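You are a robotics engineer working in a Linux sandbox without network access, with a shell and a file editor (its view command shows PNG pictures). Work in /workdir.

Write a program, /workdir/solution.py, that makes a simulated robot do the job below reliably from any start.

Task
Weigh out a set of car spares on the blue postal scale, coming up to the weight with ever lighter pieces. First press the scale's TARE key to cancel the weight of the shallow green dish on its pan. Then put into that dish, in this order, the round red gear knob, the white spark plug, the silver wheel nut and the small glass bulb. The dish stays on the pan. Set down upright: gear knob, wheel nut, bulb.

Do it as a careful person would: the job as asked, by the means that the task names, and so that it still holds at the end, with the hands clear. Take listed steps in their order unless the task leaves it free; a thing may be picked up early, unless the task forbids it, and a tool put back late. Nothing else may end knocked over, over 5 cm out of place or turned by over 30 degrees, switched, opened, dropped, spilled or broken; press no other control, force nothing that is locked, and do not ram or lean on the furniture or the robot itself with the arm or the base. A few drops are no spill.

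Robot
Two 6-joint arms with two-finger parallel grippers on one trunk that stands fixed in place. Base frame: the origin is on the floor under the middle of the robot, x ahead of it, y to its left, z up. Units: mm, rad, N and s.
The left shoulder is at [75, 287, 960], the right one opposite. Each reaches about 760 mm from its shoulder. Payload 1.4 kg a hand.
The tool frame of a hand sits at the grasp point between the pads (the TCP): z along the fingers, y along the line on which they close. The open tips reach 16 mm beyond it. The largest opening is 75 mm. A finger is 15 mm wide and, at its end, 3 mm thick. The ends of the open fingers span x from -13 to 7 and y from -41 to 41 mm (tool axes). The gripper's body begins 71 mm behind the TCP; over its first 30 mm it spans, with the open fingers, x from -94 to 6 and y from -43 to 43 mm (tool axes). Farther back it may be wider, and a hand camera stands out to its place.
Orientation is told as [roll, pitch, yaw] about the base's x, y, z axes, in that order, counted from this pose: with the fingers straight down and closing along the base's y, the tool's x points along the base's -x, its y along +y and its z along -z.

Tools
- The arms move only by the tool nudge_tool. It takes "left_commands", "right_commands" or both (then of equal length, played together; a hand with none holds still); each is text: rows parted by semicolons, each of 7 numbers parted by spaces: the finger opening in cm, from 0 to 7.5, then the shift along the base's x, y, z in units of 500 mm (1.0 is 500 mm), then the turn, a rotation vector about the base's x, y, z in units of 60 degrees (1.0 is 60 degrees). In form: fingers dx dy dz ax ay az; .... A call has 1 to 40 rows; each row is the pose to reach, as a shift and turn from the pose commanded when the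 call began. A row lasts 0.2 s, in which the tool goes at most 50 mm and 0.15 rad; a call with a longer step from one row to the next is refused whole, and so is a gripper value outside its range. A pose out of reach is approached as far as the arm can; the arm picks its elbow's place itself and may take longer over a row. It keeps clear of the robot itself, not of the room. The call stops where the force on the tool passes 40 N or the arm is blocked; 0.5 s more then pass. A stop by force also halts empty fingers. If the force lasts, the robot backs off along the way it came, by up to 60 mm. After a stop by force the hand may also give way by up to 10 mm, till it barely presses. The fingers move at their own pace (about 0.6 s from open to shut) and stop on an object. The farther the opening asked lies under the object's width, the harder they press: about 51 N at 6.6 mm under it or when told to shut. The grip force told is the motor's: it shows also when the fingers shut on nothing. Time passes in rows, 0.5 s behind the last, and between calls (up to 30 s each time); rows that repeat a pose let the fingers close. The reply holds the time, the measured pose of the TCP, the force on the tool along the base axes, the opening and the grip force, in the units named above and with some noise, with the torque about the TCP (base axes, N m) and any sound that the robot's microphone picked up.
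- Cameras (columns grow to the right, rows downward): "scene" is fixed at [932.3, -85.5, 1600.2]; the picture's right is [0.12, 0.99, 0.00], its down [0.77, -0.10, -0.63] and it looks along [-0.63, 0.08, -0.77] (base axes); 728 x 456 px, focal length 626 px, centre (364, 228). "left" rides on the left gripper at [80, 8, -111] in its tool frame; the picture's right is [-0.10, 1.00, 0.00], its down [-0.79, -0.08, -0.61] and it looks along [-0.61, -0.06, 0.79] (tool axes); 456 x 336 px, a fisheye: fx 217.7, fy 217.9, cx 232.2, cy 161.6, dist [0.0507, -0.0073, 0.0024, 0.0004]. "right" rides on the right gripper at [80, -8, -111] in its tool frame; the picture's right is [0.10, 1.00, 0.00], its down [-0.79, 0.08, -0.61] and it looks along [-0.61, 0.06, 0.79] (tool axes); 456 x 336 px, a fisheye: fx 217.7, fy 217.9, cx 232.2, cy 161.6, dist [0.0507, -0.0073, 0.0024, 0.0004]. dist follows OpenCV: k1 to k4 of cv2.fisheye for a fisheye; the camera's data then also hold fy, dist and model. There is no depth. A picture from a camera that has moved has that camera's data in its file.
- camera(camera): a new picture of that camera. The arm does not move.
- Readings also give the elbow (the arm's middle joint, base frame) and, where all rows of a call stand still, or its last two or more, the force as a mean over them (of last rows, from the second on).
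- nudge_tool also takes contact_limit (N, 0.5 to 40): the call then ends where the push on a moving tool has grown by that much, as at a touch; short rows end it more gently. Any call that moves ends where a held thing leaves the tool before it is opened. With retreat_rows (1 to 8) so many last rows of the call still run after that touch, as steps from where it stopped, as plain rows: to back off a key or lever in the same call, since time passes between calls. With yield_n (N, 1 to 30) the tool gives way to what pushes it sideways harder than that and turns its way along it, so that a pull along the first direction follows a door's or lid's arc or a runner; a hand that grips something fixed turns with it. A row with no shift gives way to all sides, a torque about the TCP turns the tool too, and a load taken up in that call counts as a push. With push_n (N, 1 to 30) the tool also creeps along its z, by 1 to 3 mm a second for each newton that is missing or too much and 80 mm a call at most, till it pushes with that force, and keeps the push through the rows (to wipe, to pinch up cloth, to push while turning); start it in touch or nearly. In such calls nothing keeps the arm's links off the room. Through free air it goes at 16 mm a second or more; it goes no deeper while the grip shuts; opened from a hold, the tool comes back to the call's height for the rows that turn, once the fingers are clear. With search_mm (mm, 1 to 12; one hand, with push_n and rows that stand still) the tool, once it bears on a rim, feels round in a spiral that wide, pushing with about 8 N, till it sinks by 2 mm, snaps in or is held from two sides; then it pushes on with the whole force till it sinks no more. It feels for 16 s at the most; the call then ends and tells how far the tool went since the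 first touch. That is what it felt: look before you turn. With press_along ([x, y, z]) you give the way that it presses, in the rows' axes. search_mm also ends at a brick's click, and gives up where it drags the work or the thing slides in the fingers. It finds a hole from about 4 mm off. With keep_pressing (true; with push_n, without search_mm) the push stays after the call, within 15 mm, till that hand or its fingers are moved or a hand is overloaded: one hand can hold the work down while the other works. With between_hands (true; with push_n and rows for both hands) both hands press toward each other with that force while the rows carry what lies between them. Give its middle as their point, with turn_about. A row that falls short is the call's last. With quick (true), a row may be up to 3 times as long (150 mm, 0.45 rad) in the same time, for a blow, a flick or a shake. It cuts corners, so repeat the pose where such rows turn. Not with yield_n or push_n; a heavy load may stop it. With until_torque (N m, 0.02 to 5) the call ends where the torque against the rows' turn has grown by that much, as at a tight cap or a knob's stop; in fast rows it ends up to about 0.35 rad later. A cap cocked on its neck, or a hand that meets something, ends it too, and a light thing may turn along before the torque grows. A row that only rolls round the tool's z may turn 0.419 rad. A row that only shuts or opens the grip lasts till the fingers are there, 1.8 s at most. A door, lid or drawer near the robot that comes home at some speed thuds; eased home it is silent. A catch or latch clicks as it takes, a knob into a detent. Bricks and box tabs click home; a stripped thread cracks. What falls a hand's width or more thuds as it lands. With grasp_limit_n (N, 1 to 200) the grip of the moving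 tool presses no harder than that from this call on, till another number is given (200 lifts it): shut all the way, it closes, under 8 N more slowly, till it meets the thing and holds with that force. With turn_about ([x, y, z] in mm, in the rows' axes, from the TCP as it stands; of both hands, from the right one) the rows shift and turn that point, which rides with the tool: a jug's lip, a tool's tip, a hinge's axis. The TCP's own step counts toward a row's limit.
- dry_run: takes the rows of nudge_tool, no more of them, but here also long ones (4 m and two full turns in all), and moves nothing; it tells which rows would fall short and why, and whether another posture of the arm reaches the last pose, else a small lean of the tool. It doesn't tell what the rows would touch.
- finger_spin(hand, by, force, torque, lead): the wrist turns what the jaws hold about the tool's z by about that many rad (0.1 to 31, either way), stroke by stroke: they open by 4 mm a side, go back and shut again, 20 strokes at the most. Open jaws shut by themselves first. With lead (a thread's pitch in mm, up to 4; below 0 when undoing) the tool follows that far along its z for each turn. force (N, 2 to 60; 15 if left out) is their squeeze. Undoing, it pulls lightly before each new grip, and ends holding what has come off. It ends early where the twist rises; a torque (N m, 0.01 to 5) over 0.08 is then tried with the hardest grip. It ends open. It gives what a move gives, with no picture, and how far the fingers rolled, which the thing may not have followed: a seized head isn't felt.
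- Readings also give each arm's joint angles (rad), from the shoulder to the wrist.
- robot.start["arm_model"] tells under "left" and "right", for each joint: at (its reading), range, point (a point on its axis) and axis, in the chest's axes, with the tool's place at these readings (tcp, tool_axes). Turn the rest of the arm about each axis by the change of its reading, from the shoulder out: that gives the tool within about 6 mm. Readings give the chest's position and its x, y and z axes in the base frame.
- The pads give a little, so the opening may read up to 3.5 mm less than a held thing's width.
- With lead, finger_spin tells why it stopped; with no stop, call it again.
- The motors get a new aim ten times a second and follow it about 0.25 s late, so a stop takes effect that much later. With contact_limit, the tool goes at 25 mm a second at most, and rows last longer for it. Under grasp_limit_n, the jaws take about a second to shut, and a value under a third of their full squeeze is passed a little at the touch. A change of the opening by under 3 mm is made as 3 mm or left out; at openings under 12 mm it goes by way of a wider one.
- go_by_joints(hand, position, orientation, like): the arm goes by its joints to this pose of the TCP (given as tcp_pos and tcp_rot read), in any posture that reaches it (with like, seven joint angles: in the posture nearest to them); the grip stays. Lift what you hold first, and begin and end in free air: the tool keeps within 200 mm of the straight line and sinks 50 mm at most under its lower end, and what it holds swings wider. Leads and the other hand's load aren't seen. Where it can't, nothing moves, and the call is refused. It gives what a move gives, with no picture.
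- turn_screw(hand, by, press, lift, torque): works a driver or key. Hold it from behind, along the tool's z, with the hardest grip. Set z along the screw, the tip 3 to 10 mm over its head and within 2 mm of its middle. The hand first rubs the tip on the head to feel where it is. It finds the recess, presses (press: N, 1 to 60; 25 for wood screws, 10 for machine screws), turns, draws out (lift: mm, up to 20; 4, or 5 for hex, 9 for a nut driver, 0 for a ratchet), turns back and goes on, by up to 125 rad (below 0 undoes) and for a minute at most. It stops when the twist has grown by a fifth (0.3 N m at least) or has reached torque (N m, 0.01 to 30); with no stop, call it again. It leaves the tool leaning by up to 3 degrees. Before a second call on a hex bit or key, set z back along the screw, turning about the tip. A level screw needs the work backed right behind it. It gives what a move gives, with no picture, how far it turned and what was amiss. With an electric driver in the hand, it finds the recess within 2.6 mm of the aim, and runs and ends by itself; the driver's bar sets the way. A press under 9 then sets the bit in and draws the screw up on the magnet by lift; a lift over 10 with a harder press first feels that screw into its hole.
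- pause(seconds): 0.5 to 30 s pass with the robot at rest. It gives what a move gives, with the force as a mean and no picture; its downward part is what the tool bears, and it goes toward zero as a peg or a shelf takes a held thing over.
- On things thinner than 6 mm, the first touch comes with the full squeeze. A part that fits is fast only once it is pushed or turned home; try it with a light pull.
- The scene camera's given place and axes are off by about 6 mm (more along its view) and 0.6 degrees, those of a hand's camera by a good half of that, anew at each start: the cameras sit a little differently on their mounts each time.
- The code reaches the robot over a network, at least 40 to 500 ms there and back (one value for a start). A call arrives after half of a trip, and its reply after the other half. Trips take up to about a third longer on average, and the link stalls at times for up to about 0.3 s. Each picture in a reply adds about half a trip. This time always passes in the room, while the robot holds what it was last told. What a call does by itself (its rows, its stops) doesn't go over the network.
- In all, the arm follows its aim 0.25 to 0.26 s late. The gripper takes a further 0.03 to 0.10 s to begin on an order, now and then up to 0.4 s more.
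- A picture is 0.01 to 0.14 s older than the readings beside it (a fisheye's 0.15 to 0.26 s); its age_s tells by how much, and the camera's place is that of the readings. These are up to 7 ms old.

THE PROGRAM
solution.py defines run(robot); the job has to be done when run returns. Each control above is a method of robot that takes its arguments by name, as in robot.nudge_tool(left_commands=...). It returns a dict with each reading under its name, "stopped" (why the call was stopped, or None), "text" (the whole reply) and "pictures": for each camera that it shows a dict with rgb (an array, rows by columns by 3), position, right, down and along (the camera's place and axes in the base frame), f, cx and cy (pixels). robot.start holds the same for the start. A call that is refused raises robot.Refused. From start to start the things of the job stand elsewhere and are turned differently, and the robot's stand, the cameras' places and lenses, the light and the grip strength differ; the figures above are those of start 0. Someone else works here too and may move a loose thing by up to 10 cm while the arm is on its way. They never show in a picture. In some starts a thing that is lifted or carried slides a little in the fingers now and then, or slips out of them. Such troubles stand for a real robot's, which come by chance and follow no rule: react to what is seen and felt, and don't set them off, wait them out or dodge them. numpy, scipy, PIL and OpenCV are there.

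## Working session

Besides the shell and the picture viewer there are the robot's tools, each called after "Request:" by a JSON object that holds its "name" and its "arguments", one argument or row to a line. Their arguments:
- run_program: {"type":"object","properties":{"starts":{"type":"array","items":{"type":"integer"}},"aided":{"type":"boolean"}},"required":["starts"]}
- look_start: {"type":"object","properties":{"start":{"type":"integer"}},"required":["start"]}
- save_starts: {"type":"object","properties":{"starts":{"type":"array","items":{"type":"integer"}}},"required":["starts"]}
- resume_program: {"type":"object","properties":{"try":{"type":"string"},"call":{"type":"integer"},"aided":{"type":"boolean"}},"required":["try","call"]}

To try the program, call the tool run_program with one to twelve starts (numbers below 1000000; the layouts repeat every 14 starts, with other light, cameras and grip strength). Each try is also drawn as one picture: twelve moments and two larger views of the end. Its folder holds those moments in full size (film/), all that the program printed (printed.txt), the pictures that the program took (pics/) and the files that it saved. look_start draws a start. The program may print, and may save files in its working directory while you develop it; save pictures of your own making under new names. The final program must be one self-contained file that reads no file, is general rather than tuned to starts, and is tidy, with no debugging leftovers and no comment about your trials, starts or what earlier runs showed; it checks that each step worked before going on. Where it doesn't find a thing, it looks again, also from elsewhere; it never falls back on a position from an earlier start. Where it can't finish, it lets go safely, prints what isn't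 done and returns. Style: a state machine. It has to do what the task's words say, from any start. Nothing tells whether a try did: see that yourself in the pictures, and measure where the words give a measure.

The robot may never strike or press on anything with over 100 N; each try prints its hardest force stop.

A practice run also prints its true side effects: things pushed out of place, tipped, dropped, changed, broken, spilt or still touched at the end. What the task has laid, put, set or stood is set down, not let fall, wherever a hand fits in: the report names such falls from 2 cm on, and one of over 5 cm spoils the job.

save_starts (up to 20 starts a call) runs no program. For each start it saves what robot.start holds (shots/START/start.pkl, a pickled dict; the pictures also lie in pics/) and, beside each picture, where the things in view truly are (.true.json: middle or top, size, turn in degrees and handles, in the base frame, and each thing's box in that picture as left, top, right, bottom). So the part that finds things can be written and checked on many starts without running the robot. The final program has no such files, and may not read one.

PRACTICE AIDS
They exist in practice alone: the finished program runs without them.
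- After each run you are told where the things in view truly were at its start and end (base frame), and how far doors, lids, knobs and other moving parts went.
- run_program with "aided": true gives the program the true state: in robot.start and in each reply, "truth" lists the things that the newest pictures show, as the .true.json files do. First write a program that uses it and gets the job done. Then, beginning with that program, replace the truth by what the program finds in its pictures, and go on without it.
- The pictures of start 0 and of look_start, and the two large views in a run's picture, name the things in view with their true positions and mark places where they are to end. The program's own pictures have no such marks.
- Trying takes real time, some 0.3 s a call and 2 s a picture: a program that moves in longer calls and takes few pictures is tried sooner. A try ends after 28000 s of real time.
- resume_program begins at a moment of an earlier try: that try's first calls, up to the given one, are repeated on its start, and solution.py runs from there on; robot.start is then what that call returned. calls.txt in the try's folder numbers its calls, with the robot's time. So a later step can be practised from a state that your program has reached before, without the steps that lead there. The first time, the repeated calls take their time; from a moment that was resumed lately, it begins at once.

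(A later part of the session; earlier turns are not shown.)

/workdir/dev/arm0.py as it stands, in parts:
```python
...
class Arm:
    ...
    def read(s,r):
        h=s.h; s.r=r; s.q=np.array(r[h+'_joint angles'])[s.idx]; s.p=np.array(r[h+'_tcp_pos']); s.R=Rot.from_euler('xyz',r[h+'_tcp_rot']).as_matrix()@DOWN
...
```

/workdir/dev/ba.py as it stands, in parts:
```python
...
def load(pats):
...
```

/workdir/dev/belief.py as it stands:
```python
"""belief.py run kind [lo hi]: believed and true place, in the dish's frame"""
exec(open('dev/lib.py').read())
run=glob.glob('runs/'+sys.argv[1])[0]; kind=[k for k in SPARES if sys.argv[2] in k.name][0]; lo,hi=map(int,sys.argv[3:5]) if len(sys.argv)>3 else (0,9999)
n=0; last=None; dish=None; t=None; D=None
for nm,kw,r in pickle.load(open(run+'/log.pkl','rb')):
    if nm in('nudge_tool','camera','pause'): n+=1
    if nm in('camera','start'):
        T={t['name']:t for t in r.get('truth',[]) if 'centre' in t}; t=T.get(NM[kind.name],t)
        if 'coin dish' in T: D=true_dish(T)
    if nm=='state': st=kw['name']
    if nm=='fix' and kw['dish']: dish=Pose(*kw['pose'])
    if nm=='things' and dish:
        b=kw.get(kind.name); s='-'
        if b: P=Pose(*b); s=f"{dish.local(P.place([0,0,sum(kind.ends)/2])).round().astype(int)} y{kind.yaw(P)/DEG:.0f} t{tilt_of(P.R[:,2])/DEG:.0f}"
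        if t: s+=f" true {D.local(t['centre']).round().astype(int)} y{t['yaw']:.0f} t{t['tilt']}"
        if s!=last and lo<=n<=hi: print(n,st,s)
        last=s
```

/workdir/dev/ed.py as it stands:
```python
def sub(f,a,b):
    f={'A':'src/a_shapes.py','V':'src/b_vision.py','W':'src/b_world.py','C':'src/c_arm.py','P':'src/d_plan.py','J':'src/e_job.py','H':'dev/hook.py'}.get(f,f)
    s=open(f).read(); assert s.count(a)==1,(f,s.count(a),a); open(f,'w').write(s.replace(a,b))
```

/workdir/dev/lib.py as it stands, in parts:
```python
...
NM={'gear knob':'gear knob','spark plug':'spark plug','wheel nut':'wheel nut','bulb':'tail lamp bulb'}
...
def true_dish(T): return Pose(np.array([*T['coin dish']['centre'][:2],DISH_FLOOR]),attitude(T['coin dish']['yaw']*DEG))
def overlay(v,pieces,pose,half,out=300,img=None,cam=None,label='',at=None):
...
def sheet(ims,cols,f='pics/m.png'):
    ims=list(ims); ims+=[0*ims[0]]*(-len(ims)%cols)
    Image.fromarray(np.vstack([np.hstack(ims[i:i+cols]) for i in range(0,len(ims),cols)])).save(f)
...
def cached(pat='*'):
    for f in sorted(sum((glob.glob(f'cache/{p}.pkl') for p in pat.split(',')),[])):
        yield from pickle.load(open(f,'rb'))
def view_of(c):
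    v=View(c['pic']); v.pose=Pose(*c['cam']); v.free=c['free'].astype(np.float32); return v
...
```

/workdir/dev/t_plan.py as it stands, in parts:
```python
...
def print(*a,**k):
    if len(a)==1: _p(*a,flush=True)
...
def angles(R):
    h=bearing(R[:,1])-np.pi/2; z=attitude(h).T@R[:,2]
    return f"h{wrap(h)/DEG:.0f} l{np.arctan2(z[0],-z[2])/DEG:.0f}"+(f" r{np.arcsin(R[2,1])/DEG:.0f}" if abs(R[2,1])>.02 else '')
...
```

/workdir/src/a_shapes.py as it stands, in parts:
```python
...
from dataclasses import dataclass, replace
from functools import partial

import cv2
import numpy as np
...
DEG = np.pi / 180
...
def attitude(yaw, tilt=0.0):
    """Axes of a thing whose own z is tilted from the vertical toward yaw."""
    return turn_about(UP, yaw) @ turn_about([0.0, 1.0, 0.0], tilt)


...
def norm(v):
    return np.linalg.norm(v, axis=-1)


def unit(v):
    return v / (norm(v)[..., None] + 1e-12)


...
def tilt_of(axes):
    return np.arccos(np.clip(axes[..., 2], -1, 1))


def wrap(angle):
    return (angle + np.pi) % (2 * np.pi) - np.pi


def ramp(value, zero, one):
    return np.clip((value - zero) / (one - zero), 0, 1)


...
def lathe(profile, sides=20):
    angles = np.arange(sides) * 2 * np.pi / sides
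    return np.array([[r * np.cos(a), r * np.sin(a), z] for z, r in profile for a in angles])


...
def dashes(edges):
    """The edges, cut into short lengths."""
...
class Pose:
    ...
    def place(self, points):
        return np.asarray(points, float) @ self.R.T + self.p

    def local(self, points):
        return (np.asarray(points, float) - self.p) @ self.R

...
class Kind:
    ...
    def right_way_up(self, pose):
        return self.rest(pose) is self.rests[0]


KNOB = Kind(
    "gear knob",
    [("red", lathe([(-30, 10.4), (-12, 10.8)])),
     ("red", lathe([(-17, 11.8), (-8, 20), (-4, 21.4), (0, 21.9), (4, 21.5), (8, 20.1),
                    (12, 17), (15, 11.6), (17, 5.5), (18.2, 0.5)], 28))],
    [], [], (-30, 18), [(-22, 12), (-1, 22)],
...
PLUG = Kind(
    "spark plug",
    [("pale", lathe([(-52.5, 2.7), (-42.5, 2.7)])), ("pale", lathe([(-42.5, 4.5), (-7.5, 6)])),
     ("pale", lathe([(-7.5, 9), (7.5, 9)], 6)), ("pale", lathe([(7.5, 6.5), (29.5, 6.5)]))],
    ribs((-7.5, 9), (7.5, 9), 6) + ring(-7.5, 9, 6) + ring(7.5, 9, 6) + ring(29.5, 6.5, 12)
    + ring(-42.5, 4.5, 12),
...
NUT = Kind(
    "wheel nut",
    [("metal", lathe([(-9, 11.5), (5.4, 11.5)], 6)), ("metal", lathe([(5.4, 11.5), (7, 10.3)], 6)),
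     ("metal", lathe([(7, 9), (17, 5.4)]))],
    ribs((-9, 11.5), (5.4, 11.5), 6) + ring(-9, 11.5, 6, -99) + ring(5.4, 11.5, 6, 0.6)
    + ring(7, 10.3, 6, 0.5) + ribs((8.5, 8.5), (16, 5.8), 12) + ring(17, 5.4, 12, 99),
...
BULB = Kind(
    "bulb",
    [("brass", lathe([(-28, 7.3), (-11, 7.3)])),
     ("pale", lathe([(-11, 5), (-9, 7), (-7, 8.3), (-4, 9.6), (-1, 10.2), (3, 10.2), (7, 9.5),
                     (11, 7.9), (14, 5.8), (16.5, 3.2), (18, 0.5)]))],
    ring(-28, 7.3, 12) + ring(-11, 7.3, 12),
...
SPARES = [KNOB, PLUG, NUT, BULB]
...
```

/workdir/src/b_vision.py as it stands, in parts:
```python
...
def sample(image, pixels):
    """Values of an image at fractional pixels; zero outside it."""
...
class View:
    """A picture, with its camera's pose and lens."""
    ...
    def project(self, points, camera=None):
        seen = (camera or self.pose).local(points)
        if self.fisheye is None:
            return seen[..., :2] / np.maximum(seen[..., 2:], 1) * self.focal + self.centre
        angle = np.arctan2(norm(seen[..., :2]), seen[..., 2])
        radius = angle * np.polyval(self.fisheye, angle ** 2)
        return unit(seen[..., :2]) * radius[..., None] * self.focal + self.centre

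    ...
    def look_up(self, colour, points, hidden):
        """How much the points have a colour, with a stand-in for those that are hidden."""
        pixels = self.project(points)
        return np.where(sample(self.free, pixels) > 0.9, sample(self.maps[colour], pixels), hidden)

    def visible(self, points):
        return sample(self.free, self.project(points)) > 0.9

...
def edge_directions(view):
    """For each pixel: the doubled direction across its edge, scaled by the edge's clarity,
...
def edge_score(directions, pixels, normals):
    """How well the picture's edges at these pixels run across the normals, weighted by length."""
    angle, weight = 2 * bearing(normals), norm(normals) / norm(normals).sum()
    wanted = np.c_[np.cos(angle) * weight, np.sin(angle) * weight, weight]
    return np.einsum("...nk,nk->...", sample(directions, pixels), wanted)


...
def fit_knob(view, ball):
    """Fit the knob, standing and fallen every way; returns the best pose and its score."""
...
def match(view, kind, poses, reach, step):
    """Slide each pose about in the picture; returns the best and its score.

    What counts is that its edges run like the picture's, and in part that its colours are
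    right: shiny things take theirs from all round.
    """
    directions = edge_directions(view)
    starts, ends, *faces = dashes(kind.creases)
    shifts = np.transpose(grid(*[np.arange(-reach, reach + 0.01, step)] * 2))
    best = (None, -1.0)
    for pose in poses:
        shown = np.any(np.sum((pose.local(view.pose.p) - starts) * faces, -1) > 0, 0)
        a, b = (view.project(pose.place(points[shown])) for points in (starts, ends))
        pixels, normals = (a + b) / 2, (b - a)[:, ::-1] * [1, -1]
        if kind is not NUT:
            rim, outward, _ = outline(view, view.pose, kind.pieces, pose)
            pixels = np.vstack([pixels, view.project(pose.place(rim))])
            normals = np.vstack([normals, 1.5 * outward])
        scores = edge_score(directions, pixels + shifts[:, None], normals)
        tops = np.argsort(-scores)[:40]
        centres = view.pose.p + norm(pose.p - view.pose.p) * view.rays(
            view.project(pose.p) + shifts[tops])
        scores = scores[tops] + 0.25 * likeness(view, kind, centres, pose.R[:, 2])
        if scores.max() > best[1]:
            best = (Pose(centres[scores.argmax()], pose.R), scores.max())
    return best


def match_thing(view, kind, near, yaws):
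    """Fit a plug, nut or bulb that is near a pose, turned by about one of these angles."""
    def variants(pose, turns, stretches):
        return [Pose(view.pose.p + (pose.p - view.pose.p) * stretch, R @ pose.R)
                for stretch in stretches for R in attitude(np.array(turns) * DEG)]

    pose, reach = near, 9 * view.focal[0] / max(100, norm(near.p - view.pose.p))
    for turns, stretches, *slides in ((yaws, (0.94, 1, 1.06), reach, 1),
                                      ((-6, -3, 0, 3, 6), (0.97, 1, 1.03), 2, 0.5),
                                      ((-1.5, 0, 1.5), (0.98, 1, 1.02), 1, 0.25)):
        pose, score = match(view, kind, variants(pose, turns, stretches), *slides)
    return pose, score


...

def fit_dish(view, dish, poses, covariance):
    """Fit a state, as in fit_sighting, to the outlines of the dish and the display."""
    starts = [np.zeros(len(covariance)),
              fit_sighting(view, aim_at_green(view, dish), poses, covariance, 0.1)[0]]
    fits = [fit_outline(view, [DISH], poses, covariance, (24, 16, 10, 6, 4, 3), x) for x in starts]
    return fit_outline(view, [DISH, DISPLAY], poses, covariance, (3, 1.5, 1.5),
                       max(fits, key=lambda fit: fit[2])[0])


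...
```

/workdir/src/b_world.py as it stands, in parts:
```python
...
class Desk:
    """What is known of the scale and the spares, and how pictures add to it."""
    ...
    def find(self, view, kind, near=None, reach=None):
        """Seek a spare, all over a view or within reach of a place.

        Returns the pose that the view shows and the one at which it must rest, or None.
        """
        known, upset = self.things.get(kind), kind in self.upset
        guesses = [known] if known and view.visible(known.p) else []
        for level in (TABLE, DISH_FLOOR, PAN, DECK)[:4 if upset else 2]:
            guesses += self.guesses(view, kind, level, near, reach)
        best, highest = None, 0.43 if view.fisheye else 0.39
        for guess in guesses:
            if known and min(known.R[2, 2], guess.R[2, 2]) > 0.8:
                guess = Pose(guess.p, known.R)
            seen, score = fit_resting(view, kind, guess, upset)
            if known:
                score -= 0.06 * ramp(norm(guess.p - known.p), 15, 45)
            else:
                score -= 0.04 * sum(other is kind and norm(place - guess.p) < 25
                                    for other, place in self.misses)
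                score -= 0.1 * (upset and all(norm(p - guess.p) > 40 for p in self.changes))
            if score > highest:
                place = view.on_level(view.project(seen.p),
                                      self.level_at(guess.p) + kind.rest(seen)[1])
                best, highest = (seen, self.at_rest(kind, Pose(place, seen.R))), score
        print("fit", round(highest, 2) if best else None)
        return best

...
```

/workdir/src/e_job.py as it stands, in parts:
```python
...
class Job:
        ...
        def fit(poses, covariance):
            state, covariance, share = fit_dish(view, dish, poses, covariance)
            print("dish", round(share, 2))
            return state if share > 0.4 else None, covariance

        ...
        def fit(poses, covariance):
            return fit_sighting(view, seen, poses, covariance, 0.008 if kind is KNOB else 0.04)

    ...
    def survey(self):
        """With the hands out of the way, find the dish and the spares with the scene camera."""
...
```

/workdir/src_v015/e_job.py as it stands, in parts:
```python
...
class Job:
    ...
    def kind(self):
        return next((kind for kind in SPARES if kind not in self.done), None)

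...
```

View /workdir/pics/m.png

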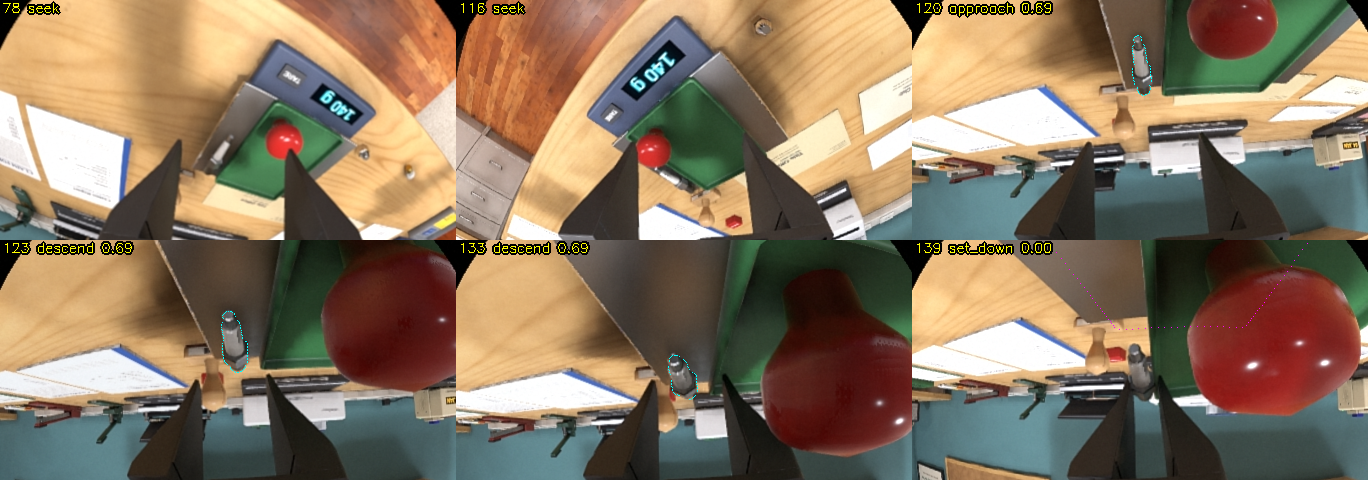

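```bash
cd /workdir && export OMP_NUM_THREADS=1 && python3 dev/belief.py '018*start5' nut 165 240 | cut -c1-70 | head -24;  python3 dev/belief.py '018*start13' nut 130 200 | head -12; cat > dev/t10.py <<'E'
exec(open('dev/lib.py').read())
ims=[]
for c in cached('018_start5,018_start13'):
    t=c['T'].get('wheel nut')
    if t and t['tilt']==90 and c['st'] in('approach','descend'):
        v=view_of(c); p=Pose(*c['dish']).place(true_dish(c['T0']).local(t['centre']))
        ims.append(overlay(v,None,Pose(p,np.eye(3)),45,200,label=f"{c['run']} {c['n']} {c['st'][:3]}"))
print(len(ims)); sheet(ims[:11]+ims[-3:],7)
E
python3 dev/t10.py
```

```text
174 descend [-57 239 -27] y11 t0 true [-60 236 -27] y-18 t0
175 close - true [-60 236 -27] y-18 t0
181 survey [ 26 151 -30] y-150 t90 true [ 23 150 -30] y-60 t90
183 approach [ 27 153 -30] y-150 t90 true [ 23 150 -30] y-60 t90
187 descend [ 38 157 -30] y-12 t90 true [ 23 150 -30] y-60 t90
189 approach [ 26 144 -30] y-158 t90 true [ 23 150 -30] y-60 t90
191 approach [ 41 157 -30] y24 t90 true [ 23 150 -30] y-60 t90
193 approach [ 28 155 -30] y-151 t90 true [ 23 150 -30] y-60 t90
195 approach [ 29 154 -30] y-150 t90 true [ 23 150 -30] y-60 t90
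199 descend [ 39 157 -30] y-14 t90 true [ 23 150 -30] y-60 t90
201 approach [ 25 144 -30] y-156 t90 true [ 23 150 -30] y-60 t90
203 approach [ 40 158 -30] y28 t90 true [ 23 150 -30] y-60 t90
205 approach [ 28 156 -30] y-153 t90 true [ 23 150 -30] y-60 t90
207 approach [ 28 156 -30] y-152 t90 true [ 23 150 -30] y-60 t90
211 descend [ 35 156 -30] y-12 t90 true [ 23 150 -30] y-60 t90
213 approach [ 24 149 -30] y-140 t90 true [ 23 150 -30] y-60 t90
215 approach [ 30 155 -30] y-160 t90 true [ 23 150 -30] y-60 t90
217 approach [ 50 157 -30] y24 t90 true [ 23 150 -30] y-60 t90
219 approach [ 31 154 -30] y-154 t90 true [ 23 150 -30] y-60 t90
221 approach [ 42 157 -30] y23 t90 true [ 23 150 -30] y-60 t90
223 approach [ 31 155 -30] y-154 t90 true [ 23 150 -30] y-60 t90
225 approach [ 31 155 -30] y-155 t90 true [ 23 150 -30] y-60 t90
229 descend [ 31 156 -30] y24 t90 true [ 23 150 -30] y-60 t90
231 approach [ 29 152 -30] y-154 t90 true [ 23 150 -30] y-60 t90
135 descend [-14 147 -27] y-12 t0 true [-11 148 -27] y-42 t0
136 close - true [-11 148 -27] y-42 t0
142 survey [  8 141 -30] y-18 t90 true [  9 137 -30] y-103 t90
145 recover - true [  9 137 -30] y-103 t90
147 survey [  8 141 -30] y-18 t90 true [  9 137 -30] y-103 t90
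150 recover - true [  9 137 -30] y-103 t90
152 survey [  7 141 -30] y-18 t90 true [  9 137 -30] y-103 t90
155 recover - true [  9 137 -30] y-103 t90
25
```

View /workdir/pics/m.png

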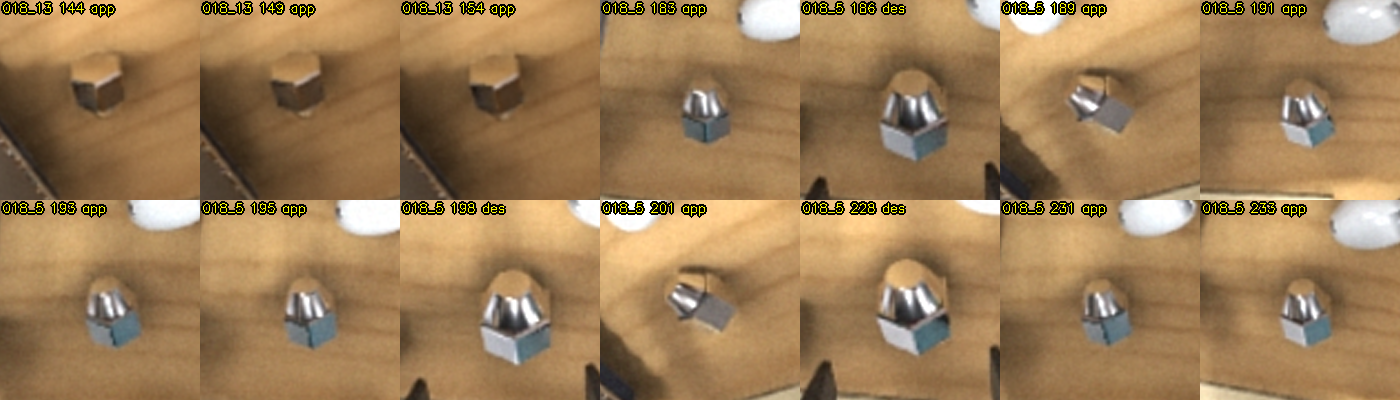

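```bash
cd /workdir && export OMP_NUM_THREADS=1 && cat > dev/e1.py <<'E'
exec(open('dev/ed.py').read())
s=open('src/b_vision.py').read()
a=s.index('def match_thing('); b=s.index('def fit_dish(')
s=s[:a]+'''def match_thing(view, kind, near, yaws, rolls=(0,)):
    """Fit a plug, nut or bulb that is near a pose, turned and rolled by about these angles."""
    def variants(pose, turns, rolls, stretches):
        return [Pose(view.pose.p + (pose.p - view.pose.p) * stretch,
                     attitude(yaw * DEG) @ pose.R @ attitude(roll * DEG))
                for yaw, roll, stretch in product(turns, rolls, stretches)]

    pose, reach = near, 9 * view.focal[0] / max(100, norm(near.p - view.pose.p))
    for *changes, reach, step in ((yaws, rolls, (0.94, 1, 1.06), reach, 1),
                                  ((-6, -3, 0, 3, 6), np.divide(rolls, 3), (0.97, 1, 1.03), 2, 0.5),
                                  ((-1.5, 0, 1.5), [0], (0.98, 1, 1.02), 1, 0.25)):
        pose, score = match(view, kind, variants(pose, *changes), reach, step)
    return pose, score


def fit_resting(view, kind, near, may_have_fallen):
    """The pose of a thing that rests near this one, and how well it fits."""
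    if kind is KNOB:
        return fit_knob(view, near.p)
    if kind is not NUT:
        return match_thing(view, kind, near, range(-16, 17, 4), (0, 30)[:1 + may_have_fallen])
    stands = NUT.right_way_up(near)
    fits = [match_thing(view, NUT, near if stands else Pose(near.p, np.eye(3)), range(-24, 25, 12))]
    if may_have_fallen:
        lying = Pose(near.p, attitude(NUT.yaw(near), 90 * DEG))
        fits += [match_thing(view, NUT, lying, yaws, (-20, 0, 20))
                 for yaws in (range(-10, 11, 10), range(30, 331, 20))]
    return max(fits, key=lambda fit: fit[1] + 0.04 * (fit[0].R[:, 2] @ near.R[:, 2] > 0.9))


'''+s[b:]
open('src/b_vision.py','w').write(s)
sub('A','from functools import partial\n','from functools import partial\nfrom itertools import product\n')
E
python3 dev/e1.py; cat > dev/t_nut.py <<'E'
exec(open('dev/lib.py').read())
Y={'018_5':-150,'018_13':-13,'018_0':123,'017_13':-16,'018_2':-47}
k=0
for c in cached(sys.argv[1]):
    t=c['T'].get('wheel nut')
    if t and c['kind']=='wheel nut' and t['tilt'] in(0,90) and c['st'] in('approach','descend','inspect'):
        k+=1
        if k%int(sys.argv[2]): continue
        v=view_of(c); p=Pose(*c['dish']).place(true_dish(c['T0']).local(t['centre'])); y=Y.get(c['run'],0)
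        R=attitude(y*DEG,t['tilt']*DEG); p=p-4*R[:,2]; t0=time.time(); L=Pose(p,attitude(y*DEG,90*DEG))
        F=[match_thing(v,NUT,Pose(p,np.eye(3)),range(-24,25,12))]+[match_thing(v,NUT,L,ys,(-20,0,20)) for ys in(range(-10, 11, 10), range(30, 331, 20))]
        print(c['run'],c['n'],c['st'][:3],t['tilt'],' | '.join('%.2f y%.0f r%.0f d%.0f'%(s,wrap(NUT.yaw(P)-y*DEG)/DEG,np.arctan2(P.R[2,1],-P.R[2,0])/DEG,norm(P.p-p)) for P,s in F),'%.1fs'%(time.time()-t0))
E
(python3 dev/t_nut.py 018_start5,018_start13 2 > /tmp/a.txt 2>&1 & python3 dev/t_nut.py 018_start0,018_start2 2 > /tmp/b.txt 2>&1; wait); cat /tmp/a.txt /tmp/b.txt
```

```text
018_13 121 app 0 0.51 y-2 r180 d11 | 0.43 y-18 r27 d14 | 0.47 y113 r-27 d26 0.7s
018_13 129 des 0 0.60 y1 r180 d8 | 0.50 y-13 r7 d17 | 0.56 y-33 r27 d19 0.9s
018_13 144 app 90 0.24 y-0 r180 d14 | 0.43 y-6 r0 d8 | 0.30 y-27 r-20 d4 0.7s
018_13 154 app 90 0.19 y-0 r180 d8 | 0.43 y-3 r0 d4 | 0.24 y-74 r-7 d23 0.7s
018_5 161 app 0 0.55 y162 r180 d11 | 0.39 y-14 r20 d27 | 0.47 y128 r-27 d5 0.8s
018_5 169 des 0 0.66 y162 r180 d5 | 0.51 y-18 r27 d20 | 0.57 y123 r20 d14 1.0s
018_5 183 app 90 0.45 y139 r180 d24 | 0.60 y0 r0 d14 | 0.62 y178 r0 d9 0.7s
018_5 189 app 90 0.35 y132 r180 d2 | 0.56 y0 r7 d3 | 0.46 y153 r-13 d3 0.7s
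018_5 193 app 90 0.38 y121 r180 d12 | 0.62 y0 r-7 d6 | 0.62 y178 r0 d7 0.7s
018_5 198 des 90 0.40 y160 r180 d9 | 0.55 y0 r0 d10 | 0.75 y178 r0 d10 0.9s
018_5 203 app 90 0.40 y123 r180 d5 | 0.59 y0 r0 d10 | 0.69 y176 r0 d6 0.8s
018_5 207 app 90 0.39 y131 r180 d25 | 0.59 y3 r-7 d8 | 0.60 y178 r0 d9 0.8s
018_5 213 app 90 0.33 y139 r180 d13 | 0.62 y2 r7 d3 | 0.45 y29 r-20 d7 0.7s
018_5 217 app 90 0.38 y160 r180 d18 | 0.56 y-2 r0 d24 | 0.67 y175 r0 d9 0.8s
018_5 221 app 90 0.39 y157 r180 d9 | 0.60 y-2 r0 d14 | 0.67 y175 r0 d8 0.7s
018_5 225 app 90 0.41 y141 r180 d22 | 0.60 y-2 r-7 d7 | 0.61 y178 r0 d9 0.7s
018_5 231 app 90 0.42 y165 r180 d24 | 0.60 y0 r0 d10 | 0.61 y178 r0 d9 0.7s
018_0 240 des 0 0.55 y-94 r180 d10 | 0.41 y-11 r-13 d17 | 0.48 y-124 r27 d14 0.9s
018_0 251 des 0 0.54 y-153 r180 d14 | 0.43 y-16 r7 d17 | 0.50 y-117 r13 d7 0.9s
018_0 263 des 0 0.53 y-114 r180 d11 | 0.34 y-18 r0 d19 | 0.48 y-147 r27 d16 0.8s
018_0 273 des 0 0.58 y-111 r180 d11 | 0.37 y-18 r-7 d20 | 0.54 y-135 r13 d10 1.0s
018_0 303 app 90 0.40 y-148 r180 d25 | 0.45 y-4 r7 d13 | 0.46 y-178 r0 d5 0.7s
018_0 309 app 90 0.48 y-138 r180 d27 | 0.72 y2 r0 d3 | 0.51 y22 r-13 d2 0.7s
018_0 315 app 90 0.47 y-102 r180 d13 | 0.58 y-3 r7 d20 | 0.56 y133 r-13 d20 0.7s
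018_0 320 des 90 0.30 y-152 r180 d13 | 0.42 y-1 r0 d5 | 0.41 y144 r-13 d12 0.9s
018_0 331 app 90 0.32 y-95 r180 d18 | 0.46 y3 r-7 d10 | 0.44 y-172 r0 d21 0.7s
018_0 342 des 90 0.32 y-94 r180 d23 | 0.69 y0 r0 d12 | 0.43 y-23 r-27 d17 0.8s
018_2 121 app 0 0.56 y18 r180 d21 | 0.41 y13 r27 d27 | 0.42 y62 r13 d25 0.7s
018_2 129 des 0 0.65 y27 r180 d7 | 0.43 y4 r7 d17 | 0.48 y52 r20 d10 1.0s
018_2 164 app 90 0.33 y73 r180 d30 | 0.33 y-16 r-20 d15 | 0.35 y46 r27 d11 0.6s
```

```bash
cd /workdir && export OMP_NUM_THREADS=1 && cat >> dev/lib.py <<'E'
def creased(v,kind,pose,half,out=300,at=None,label=''):
    im=overlay(v,None,pose,half,out,at=at,label=label); c=v.project(pose.p if at is None else at); z=out/(2*half)
    s,e,*faces=dashes(kind.creases); shown=np.any(np.sum((pose.local(v.pose.p)-s)*faces,-1)>0,0)
    for a,b in (v.project(pose.place(((s+e)/2)[shown]))-c)*z+out/2:
        if 1<=a<out-1 and 1<=b<out-1: im[int(b):int(b)+2,int(a):int(a)+2]=(0,255,255)
    return im
E
cat > dev/t11.py <<'E'
exec(open('dev/lib.py').read())
ims=[]
for c in cached('018_start5,018_start13'):
    if (c['run'],c['n']) in(('018_5',198),('018_5',201),('018_13',144)):
        t=c['T'].get('wheel nut'); v=view_of(c); p=Pose(*c['dish']).place(true_dish(c['T0']).local(t['centre'])); y=-150 if c['run']=='018_5' else -13
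        L=Pose(p,attitude(y*DEG,90*DEG)); ims.append(overlay(v,None,L,32,260))
        for ys in(range(-10, 11, 10), range(30, 331, 20)):
            P,s=match_thing(v,NUT,L,ys,(-20,0,20)); ims.append(creased(v,NUT,P,32,260,p,'%.2f'%s))
sheet(ims,3)
E
python3 dev/t11.py
```

```text
(no output)
```

View /workdir/pics/m.png

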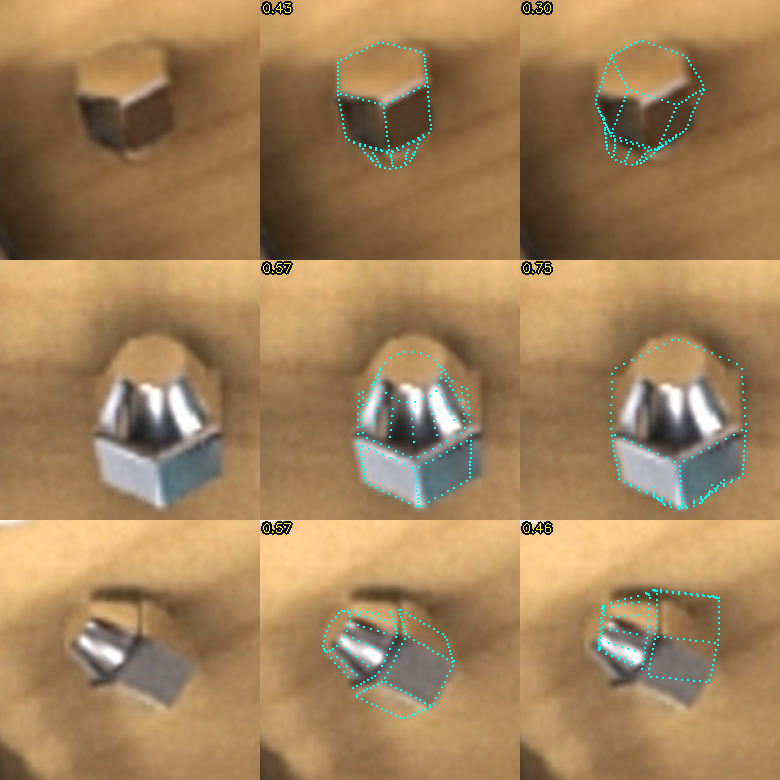

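```bash
cd /workdir && export OMP_NUM_THREADS=1 && cat > dev/e1.py <<'E'
exec(open('dev/ed.py').read())
sub('V','''        scores = edge_score(directions, pixels + shifts[:, None], normals)
''','''        scores = edge_score(directions, pixels + shifts[:, None], normals)
        if kind is NUT and (facing := unit(pose.p - view.pose.p) @ pose.R[:, 2]) > 0:
            base = view.project(pose.place(lathe([(-9, 2), (-9, 6)], 12))) + shifts[:, None]
            scores -= 0.7 * facing * (norm(sample(directions, base)[..., :2]).mean(1) - 0.2)
''')
sub('V','''    What counts is that its edges run like the picture's, and in part that its colours are
    right: shiny things take theirs from all round.
''','''    What counts is that its edges run like the picture's, that the nut's base shows none, and
    in part that the colours are right: shiny things take theirs from all round.
''')
sub('V','''                                  ((-6, -3, 0, 3, 6), np.divide(rolls, 3), (0.97, 1, 1.03), 2, 0.5),''','''                                  ((-6, -3, 0, 3, 6), [0], (0.97, 1, 1.03), 2, 0.5),''')
sub('V','''match_thing(view, NUT, lying, yaws, (-20, 0, 20))
                 for yaws in (range(-10, 11, 10), range(30, 331, 20))]''','''match_thing(view, NUT, lying, yaws, (0, 30))
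                 for yaws in (range(-15, 16, 15), range(30, 331, 15))]''')
E
python3 dev/e1.py; sed -i 's/(-20,0,20)/(0,30)/; s/range(-10, 11, 10), range(30, 331, 20)/range(-15, 16, 15), range(30, 331, 15)/' dev/t_nut.py; cat > dev/t_absent.py <<'E'
exec(open('dev/lib.py').read())
rng=np.random.default_rng(0); S={}
K={k.name:k for k in SPARES}
for c in cached('016*,015*'):
    if c['st'] not in('approach','descend') or c['kind']=='gear knob' or not c['fx']: continue
    k=K[c['kind']]; v=view_of(c); P=Pose(*c['fx'][-1]['pose'])
    for _ in range(10):
        p=P.p+np.r_[rng.uniform(-90,90,2),0]
        if norm(p-P.p)>60 and v.visible(p+lathe([(0,25)],6)).all() and (v.look_up('ground',p+lathe([(0,10),(0,25),(0,40)],12),1)>0.5).mean()>0.95:
            S.setdefault(k.name,[]).append(fit_resting(v,k,Pose(p,P.R),False)[1])
            if k is NUT: S.setdefault('lying',[]).append(match_thing(v,k,Pose(p,attitude(rng.uniform(0,6),90*DEG)),range(-15,16,15),(0,30))[1])
            break
for k,v in S.items(): print(k,len(v),[round(x,2) for x in np.percentile(v,[50,75,90,95,100])])
E
(python3 dev/t_nut.py 018_start5,018_start13,018_start0 3 > /tmp/a.txt 2>&1 & python3 dev/t_absent.py > /tmp/b.txt 2>&1; wait); cat /tmp/a.txt /tmp/b.txt
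```

```text
018_0 245 des 0 0.52 y-154 r180 d16 | 0.44 y-22 r30 d14 | 0.46 y-122 r30 d8 0.9s
018_0 263 des 0 0.53 y-114 r180 d11 | 0.36 y-22 r0 d16 | 0.43 y-148 r30 d11 0.8s
018_0 295 ins 90 0.44 y-104 r180 d20 | 0.66 y0 r0 d1 | 0.44 y22 r0 d13 0.7s
018_0 309 app 90 0.48 y-138 r180 d27 | 0.72 y2 r0 d3 | 0.52 y22 r0 d15 0.6s
018_0 317 app 90 0.43 y-150 r180 d10 | 0.50 y-3 r0 d9 | 0.39 y-50 r0 d12 0.7s
018_0 331 app 90 0.32 y-95 r180 d18 | 0.46 y2 r0 d10 | 0.41 y-23 r30 d14 0.7s
018_0 352 app 90 0.38 y-96 r180 d25 | 0.36 y-20 r0 d11 | 0.35 y-35 r0 d9 0.6s
018_13 124 des 0 0.65 y2 r180 d4 | 0.39 y11 r0 d13 | 0.47 y164 r30 d10 0.8s
018_13 144 app 90 0.24 y-0 r180 d14 | 0.34 y-3 r0 d10 | 0.25 y177 r0 d14 0.6s
018_5 159 app 0 0.61 y164 r180 d4 | 0.36 y-18 r0 d22 | 0.39 y-164 r30 d20 0.5s
018_5 169 des 0 0.66 y162 r180 d5 | 0.50 y-18 r30 d20 | 0.49 y-34 r30 d20 1.0s
018_5 186 des 90 0.41 y139 r180 d17 | 0.59 y-2 r0 d18 | 0.53 y177 r0 d13 0.7s
018_5 193 app 90 0.38 y121 r180 d12 | 0.60 y2 r0 d6 | 0.47 y177 r0 d7 0.6s
018_5 201 app 90 0.33 y141 r180 d3 | 0.59 y4 r0 d6 | 0.47 y22 r0 d15 0.6s
018_5 207 app 90 0.39 y131 r180 d25 | 0.59 y0 r0 d7 | 0.42 y-90 r0 d11 0.6s
018_5 215 app 90 0.45 y131 r180 d23 | 0.60 y-2 r0 d8 | 0.44 y22 r30 d22 0.6s
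018_5 221 app 90 0.39 y157 r180 d9 | 0.60 y-2 r0 d14 | 0.50 y174 r0 d10 0.6s
018_5 228 des 90 0.40 y139 r180 d11 | 0.53 y0 r0 d11 | 0.56 y175 r0 d11 0.9s
spark plug 54 [np.float64(0.1), np.float64(0.16), np.float64(0.18), np.float64(0.2), np.float64(0.26)]
wheel nut 41 [np.float64(0.07), np.float64(0.08), np.float64(0.14), np.float64(0.23), np.float64(0.36)]
lying 41 [np.float64(0.11), np.float64(0.13), np.float64(0.15), np.float64(0.16), np.float64(0.18)]
bulb 40 [np.float64(0.14), np.float64(0.18), np.float64(0.2), np.float64(0.21), np.float64(0.29)]
```

```bash
cd /workdir && export OMP_NUM_THREADS=1 && cat > dev/e1.py <<'E'
exec(open('dev/ed.py').read())
sub('V','''lathe([(-9, 2), (-9, 6)], 12))) + shifts[:, None]
            scores -= 0.7 * facing * (norm(sample(directions, base)[..., :2]).mean(1) - 0.2)
''','''lathe([(-9, 2), (-9, 5)], 12))) + shifts[:, None]
            scores -= facing * (np.mean(norm(sample(directions, base)[..., :2]) ** 2, 1) - 0.05)
''')
sub('W','score -= 0.06 * ramp(norm(guess.p - known.p), 15, 45)','score += 0.08 - 0.12 * ramp(norm(guess.p - known.p), 15, 45)')
E
python3 dev/e1.py; cat > dev/t12.py <<'E'
"""scene search after each drop"""
exec(open('dev/lib.py').read())
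_p=print
def print(*a):
    global last
    if a[0]=='fit': last=a[1]
    else: _p(*a,flush=True)
K={k.name:k for k in SPARES}
for run in sorted(sum((glob.glob('runs/'+a) for a in sys.argv[1:]),[])):
    log=pickle.load(open(run+'/log.pkl','rb')); prev=None; n=0; drop=None; st=''
    for nm,kw,r in log:
        if nm in('nudge_tool','camera','pause'): n+=1
        if nm=='state':
            if kw['name']=='recover' and st=='carry': drop=kw['kind']
            if kw['name']=='aim': drop=None
            st=kw['name']
        if nm=='things': things=kw
        if nm=='camera' and kw['camera']=='scene':
            v=View(r['pictures']['scene']); T={t['name']:t for t in r['truth'] if 'centre' in t}; t=drop and T.get(NM[drop])
            if t and drop!='gear knob' and t['centre'][2]<850:
                D=Desk(); k=K[drop]; D.overview=prev; D.upset={k}; D.things={K[a]:Pose(*b) for a,b in things.items()}; t0=time.time(); F=D.find; sc={}
                def find(view,kind):
                    r=F(view,kind); sc[kind]=last; return r
                D.find=find; D.survey(v); P=D.things.get(k); tp=true_dish(T).local(t['centre'])
                print(run[5:],n,drop[-4:],tp.round(),t['yaw'],t['tilt'],'->',sc[k],P and 'err %.0f y%.0f t%.0f'%(norm(D.dish.local(P.place([0,0,sum(k.ends)/2]))-tp),k.yaw(P)/DEG,tilt_of(P.R[:,2])/DEG),'%.0fs'%(time.time()-t0))
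            prev=v; drop=None
E
(python3 dev/t_nut.py 018_start5,018_start13 4 > /tmp/a.txt 2>&1 & python3 dev/t12.py '017*' '018*' > /tmp/b.txt 2>&1; wait); cat /tmp/a.txt /tmp/b.txt
```

```text
018_13 129 des 0 0.60 y1 r180 d8 | 0.33 y-15 r30 d15 | 0.45 y157 r30 d19 0.7s
018_13 154 app 90 0.19 y-0 r180 d8 | 0.35 y-2 r0 d7 | 0.27 y177 r0 d12 0.6s
018_5 169 des 0 0.66 y162 r180 d5 | 0.50 y-18 r30 d20 | 0.49 y-34 r30 d20 0.8s
018_5 189 app 90 0.35 y132 r180 d2 | 0.56 y3 r0 d5 | 0.40 y135 r0 d7 0.6s
018_5 198 des 90 0.40 y160 r180 d9 | 0.55 y0 r0 d10 | 0.57 y174 r0 d15 0.8s
018_5 207 app 90 0.39 y131 r180 d25 | 0.59 y0 r0 d7 | 0.42 y-90 r0 d11 0.6s
018_5 217 app 90 0.38 y160 r180 d18 | 0.56 y-2 r0 d24 | 0.50 y175 r0 d9 0.6s
018_5 225 app 90 0.41 y141 r180 d22 | 0.57 y-2 r0 d8 | 0.39 y-134 r0 d23 0.6s
017_start13 213 plug [  68. -304.  -31.] 6.0 0 -> 0.75 err 7 y-84 t90 9s
017_start13 383  nut [ 11. 132. -30.] -106.0 90 -> 0.42 err 3 y-16 t90 12s
017_start3 75 plug [  50. -214.  -31.] 68.0 0 -> 0.7 err 4 y-21 t90 9s
017_start3 125  nut [-104.  294.  -27.] 1.0 0 -> 0.57 err 1 y28 t0 12s
017_start6 115 plug [  34. -135.  -31.] 85.0 0 -> 0.72 err 3 y-4 t90 8s
017_start6 161  nut [-62. 147. -27.] 70.0 0 -> 0.61 err 3 y-18 t0 11s
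017_start6 221 bulb [ -1. 222. -31.] 132.0 90 -> 0.69 err 5 y88 t90 7s
017_start9 77 plug [  30. -220.  -31.] -67.0 0 -> 0.62 err 3 y-160 t90 8s
017_start9 131  nut [-52. 103. -27.] -101.0 0 -> None None 12s
018_start0 107 plug [  39. -217.  -33.] 30.0 90 -> 0.68 err 4 y120 t90 8s
018_start0 123 plug [  36. -176.  -33.] 111.0 90 -> 0.75 err 4 y137 t90 8s
018_start0 207 plug [  37. -175.  -33.] 68.0 90 -> 0.74 err 5 y137 t90 7s
018_start0 258  nut [-116.  290.  -27.] -138.0 0 -> 0.54 err 4 y12 t0 11s
018_start11 75 plug [  46. -229.  -31.] 49.0 0 -> 0.59 err 6 y-40 t90 9s
018_start11 134  nut [-27.  30.  13.] 69.0 0 -> 0.53 err 1 y-14 t0 13s
018_start11 179 bulb [ 55. 170. -30.] -107.0 0 -> 0.57 err 3 y-5 t90 9s
018_start13 91 plug [  71. -313.  -31.] 15.0 0 -> 0.64 err 9 y-74 t90 9s
018_start13 142  nut [  9. 137. -30.] -103.0 90 -> 0.52 err 3 y-9 t90 11s
Traceback (most recent call last):
  File "/workdir/dev/t12.py", line 24, in <module>
    D.find=find; D.survey(v); P=D.things.get(k); tp=true_dish(T).local(t['centre'])
                                                    ~~~~~~~~~^^^
  File "<string>", line 15, in true_dish
KeyError: 'coin dish'
```

```bash
cd /workdir && export OMP_NUM_THREADS=1 && cat > dev/t13.py <<'E'
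exec(open('dev/lib.py').read())
for c in cached('018_start5,018_start13,017_start13'):
    if (c['run'],c['n']) in(('018_5',198),('018_5',228),('018_5',217),('018_5',183),('018_13',144),('018_13',154)):
        t=c['T'].get('wheel nut'); v=view_of(c); p=Pose(*c['dish']).place(true_dish(c['T0']).local(t['centre'])); y=30 if c['run']=='018_5' else -13
        P,s=match_thing(v,NUT,Pose(p,attitude(y*DEG,90*DEG)),[0],(0,)); D=edge_directions(v)
        print(c['run'],c['n'],round(s,2),[np.round([np.mean(norm(sample(D,v.project(P.place(lathe([(-9,r)],24))))[...,:2])**k) for r in(2,4,6,7.5)],2).tolist() for k in(2,4)])
E
python3 dev/t13.py; sed -i "s/tp=true_dish(T)/tp=true_dish({t['name']:t for t in log[0][2]['truth'] if 'centre' in t})/" dev/t12.py; python3 dev/t12.py '018*start[2-7]'
```

```text
018_13 144 0.34 [[0.25, 0.15000000596046448, 0.10999999940395355, 0.10999999940395355], [0.07999999821186066, 0.03999999910593033, 0.019999999552965164, 0.019999999552965164]]
018_13 154 0.35 [[0.20000000298023224, 0.15000000596046448, 0.10999999940395355, 0.10999999940395355], [0.05000000074505806, 0.029999999329447746, 0.029999999329447746, 0.029999999329447746]]
018_5 183 0.39 [[0.49000000953674316, 0.30000001192092896, 0.36000001430511475, 0.2199999988079071], [0.25999999046325684, 0.11999999731779099, 0.18000000715255737, 0.07999999821186066]]
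018_5 198 0.56 [[0.2199999988079071, 0.23999999463558197, 0.23000000417232513, 0.2199999988079071], [0.07000000029802322, 0.10000000149011612, 0.10000000149011612, 0.07999999821186066]]
018_5 217 0.49 [[0.28999999165534973, 0.27000001072883606, 0.20000000298023224, 0.23999999463558197], [0.10999999940395355, 0.10999999940395355, 0.07000000029802322, 0.09000000357627869]]
018_5 228 0.56 [[0.1899999976158142, 0.25, 0.20999999344348907, 0.20999999344348907], [0.05999999865889549, 0.10000000149011612, 0.07000000029802322, 0.07000000029802322]]
018_start2 142  nut [23. 82.  6.] -137.0 90 -> 0.4 err 2 y-47 t90 14s
018_start3 74 plug [  48. -174.  -31.] 63.0 0 -> 0.68 err 4 y-27 t90 8s
018_start3 124  nut [-86. 292. -27.] -16.0 0 -> 0.49 err 2 y12 t0 12s
018_start3 179 bulb [-19. 242. -31.] 175.0 90 -> 0.62 err 3 y89 t90 7s
018_start5 95 plug [ -14. -155.  -33.] -19.0 90 -> 0.74 err 2 y158 t90 8s
018_start5 181  nut [ 23. 150. -30.] -60.0 90 -> 0.65 err 4 y-148 t90 12s
018_start6 76 plug [ 28. -79.   5.] 95.0 0 -> None None 8s
018_start7 104 plug [  -8. -116.  -33.] -113.0 90 -> None None 8s
```

```bash
cd /workdir && export OMP_NUM_THREADS=1 && cat > dev/t14.py <<'E'
exec(open('dev/lib.py').read())
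def changed(view, earlier):
    change = cv2.GaussianBlur(np.log(view.rgb + 30) - np.log(earlier.rgb + 30), (0, 0), 0.7)
    light = cv2.GaussianBlur(np.clip(change, -0.15, 0.15), (0, 0), 8)
    return ramp(cv2.morphologyEx(norm(change - light), cv2.MORPH_CLOSE, np.ones((5, 5))), 0.1, 0.25)
A=[];B=[]
for run,n,k in(('018_start6',76,PLUG),('018_start7',104,PLUG),('018_start2',142,NUT),('017_start9',131,NUT),('017_start13',383,NUT),('018_start3',179,BULB),('017_start6',161,NUT)):
    log=[l for l in pickle.load(open(f'runs/{run}/log.pkl','rb')) if l[0] in('nudge_tool','camera','pause')][:n]
    S=[l[2] for l in log if l[0]=='camera' and l[1]['camera']=='scene']; v,e=(View(s['pictures']['scene']) for s in(S[-1],S[-2]))
    t={t['name']:t for t in S[-1]['truth']}[NM[k.name]]; P=Pose(np.array(t['centre']),np.eye(3))
    A.append(overlay(v,None,P,45,190)); B.append(overlay(v,None,P,45,190,img=changed(v,e)))
sheet(A+B,7)
E
python3 dev/t14.py
```

```text
(no output)
```

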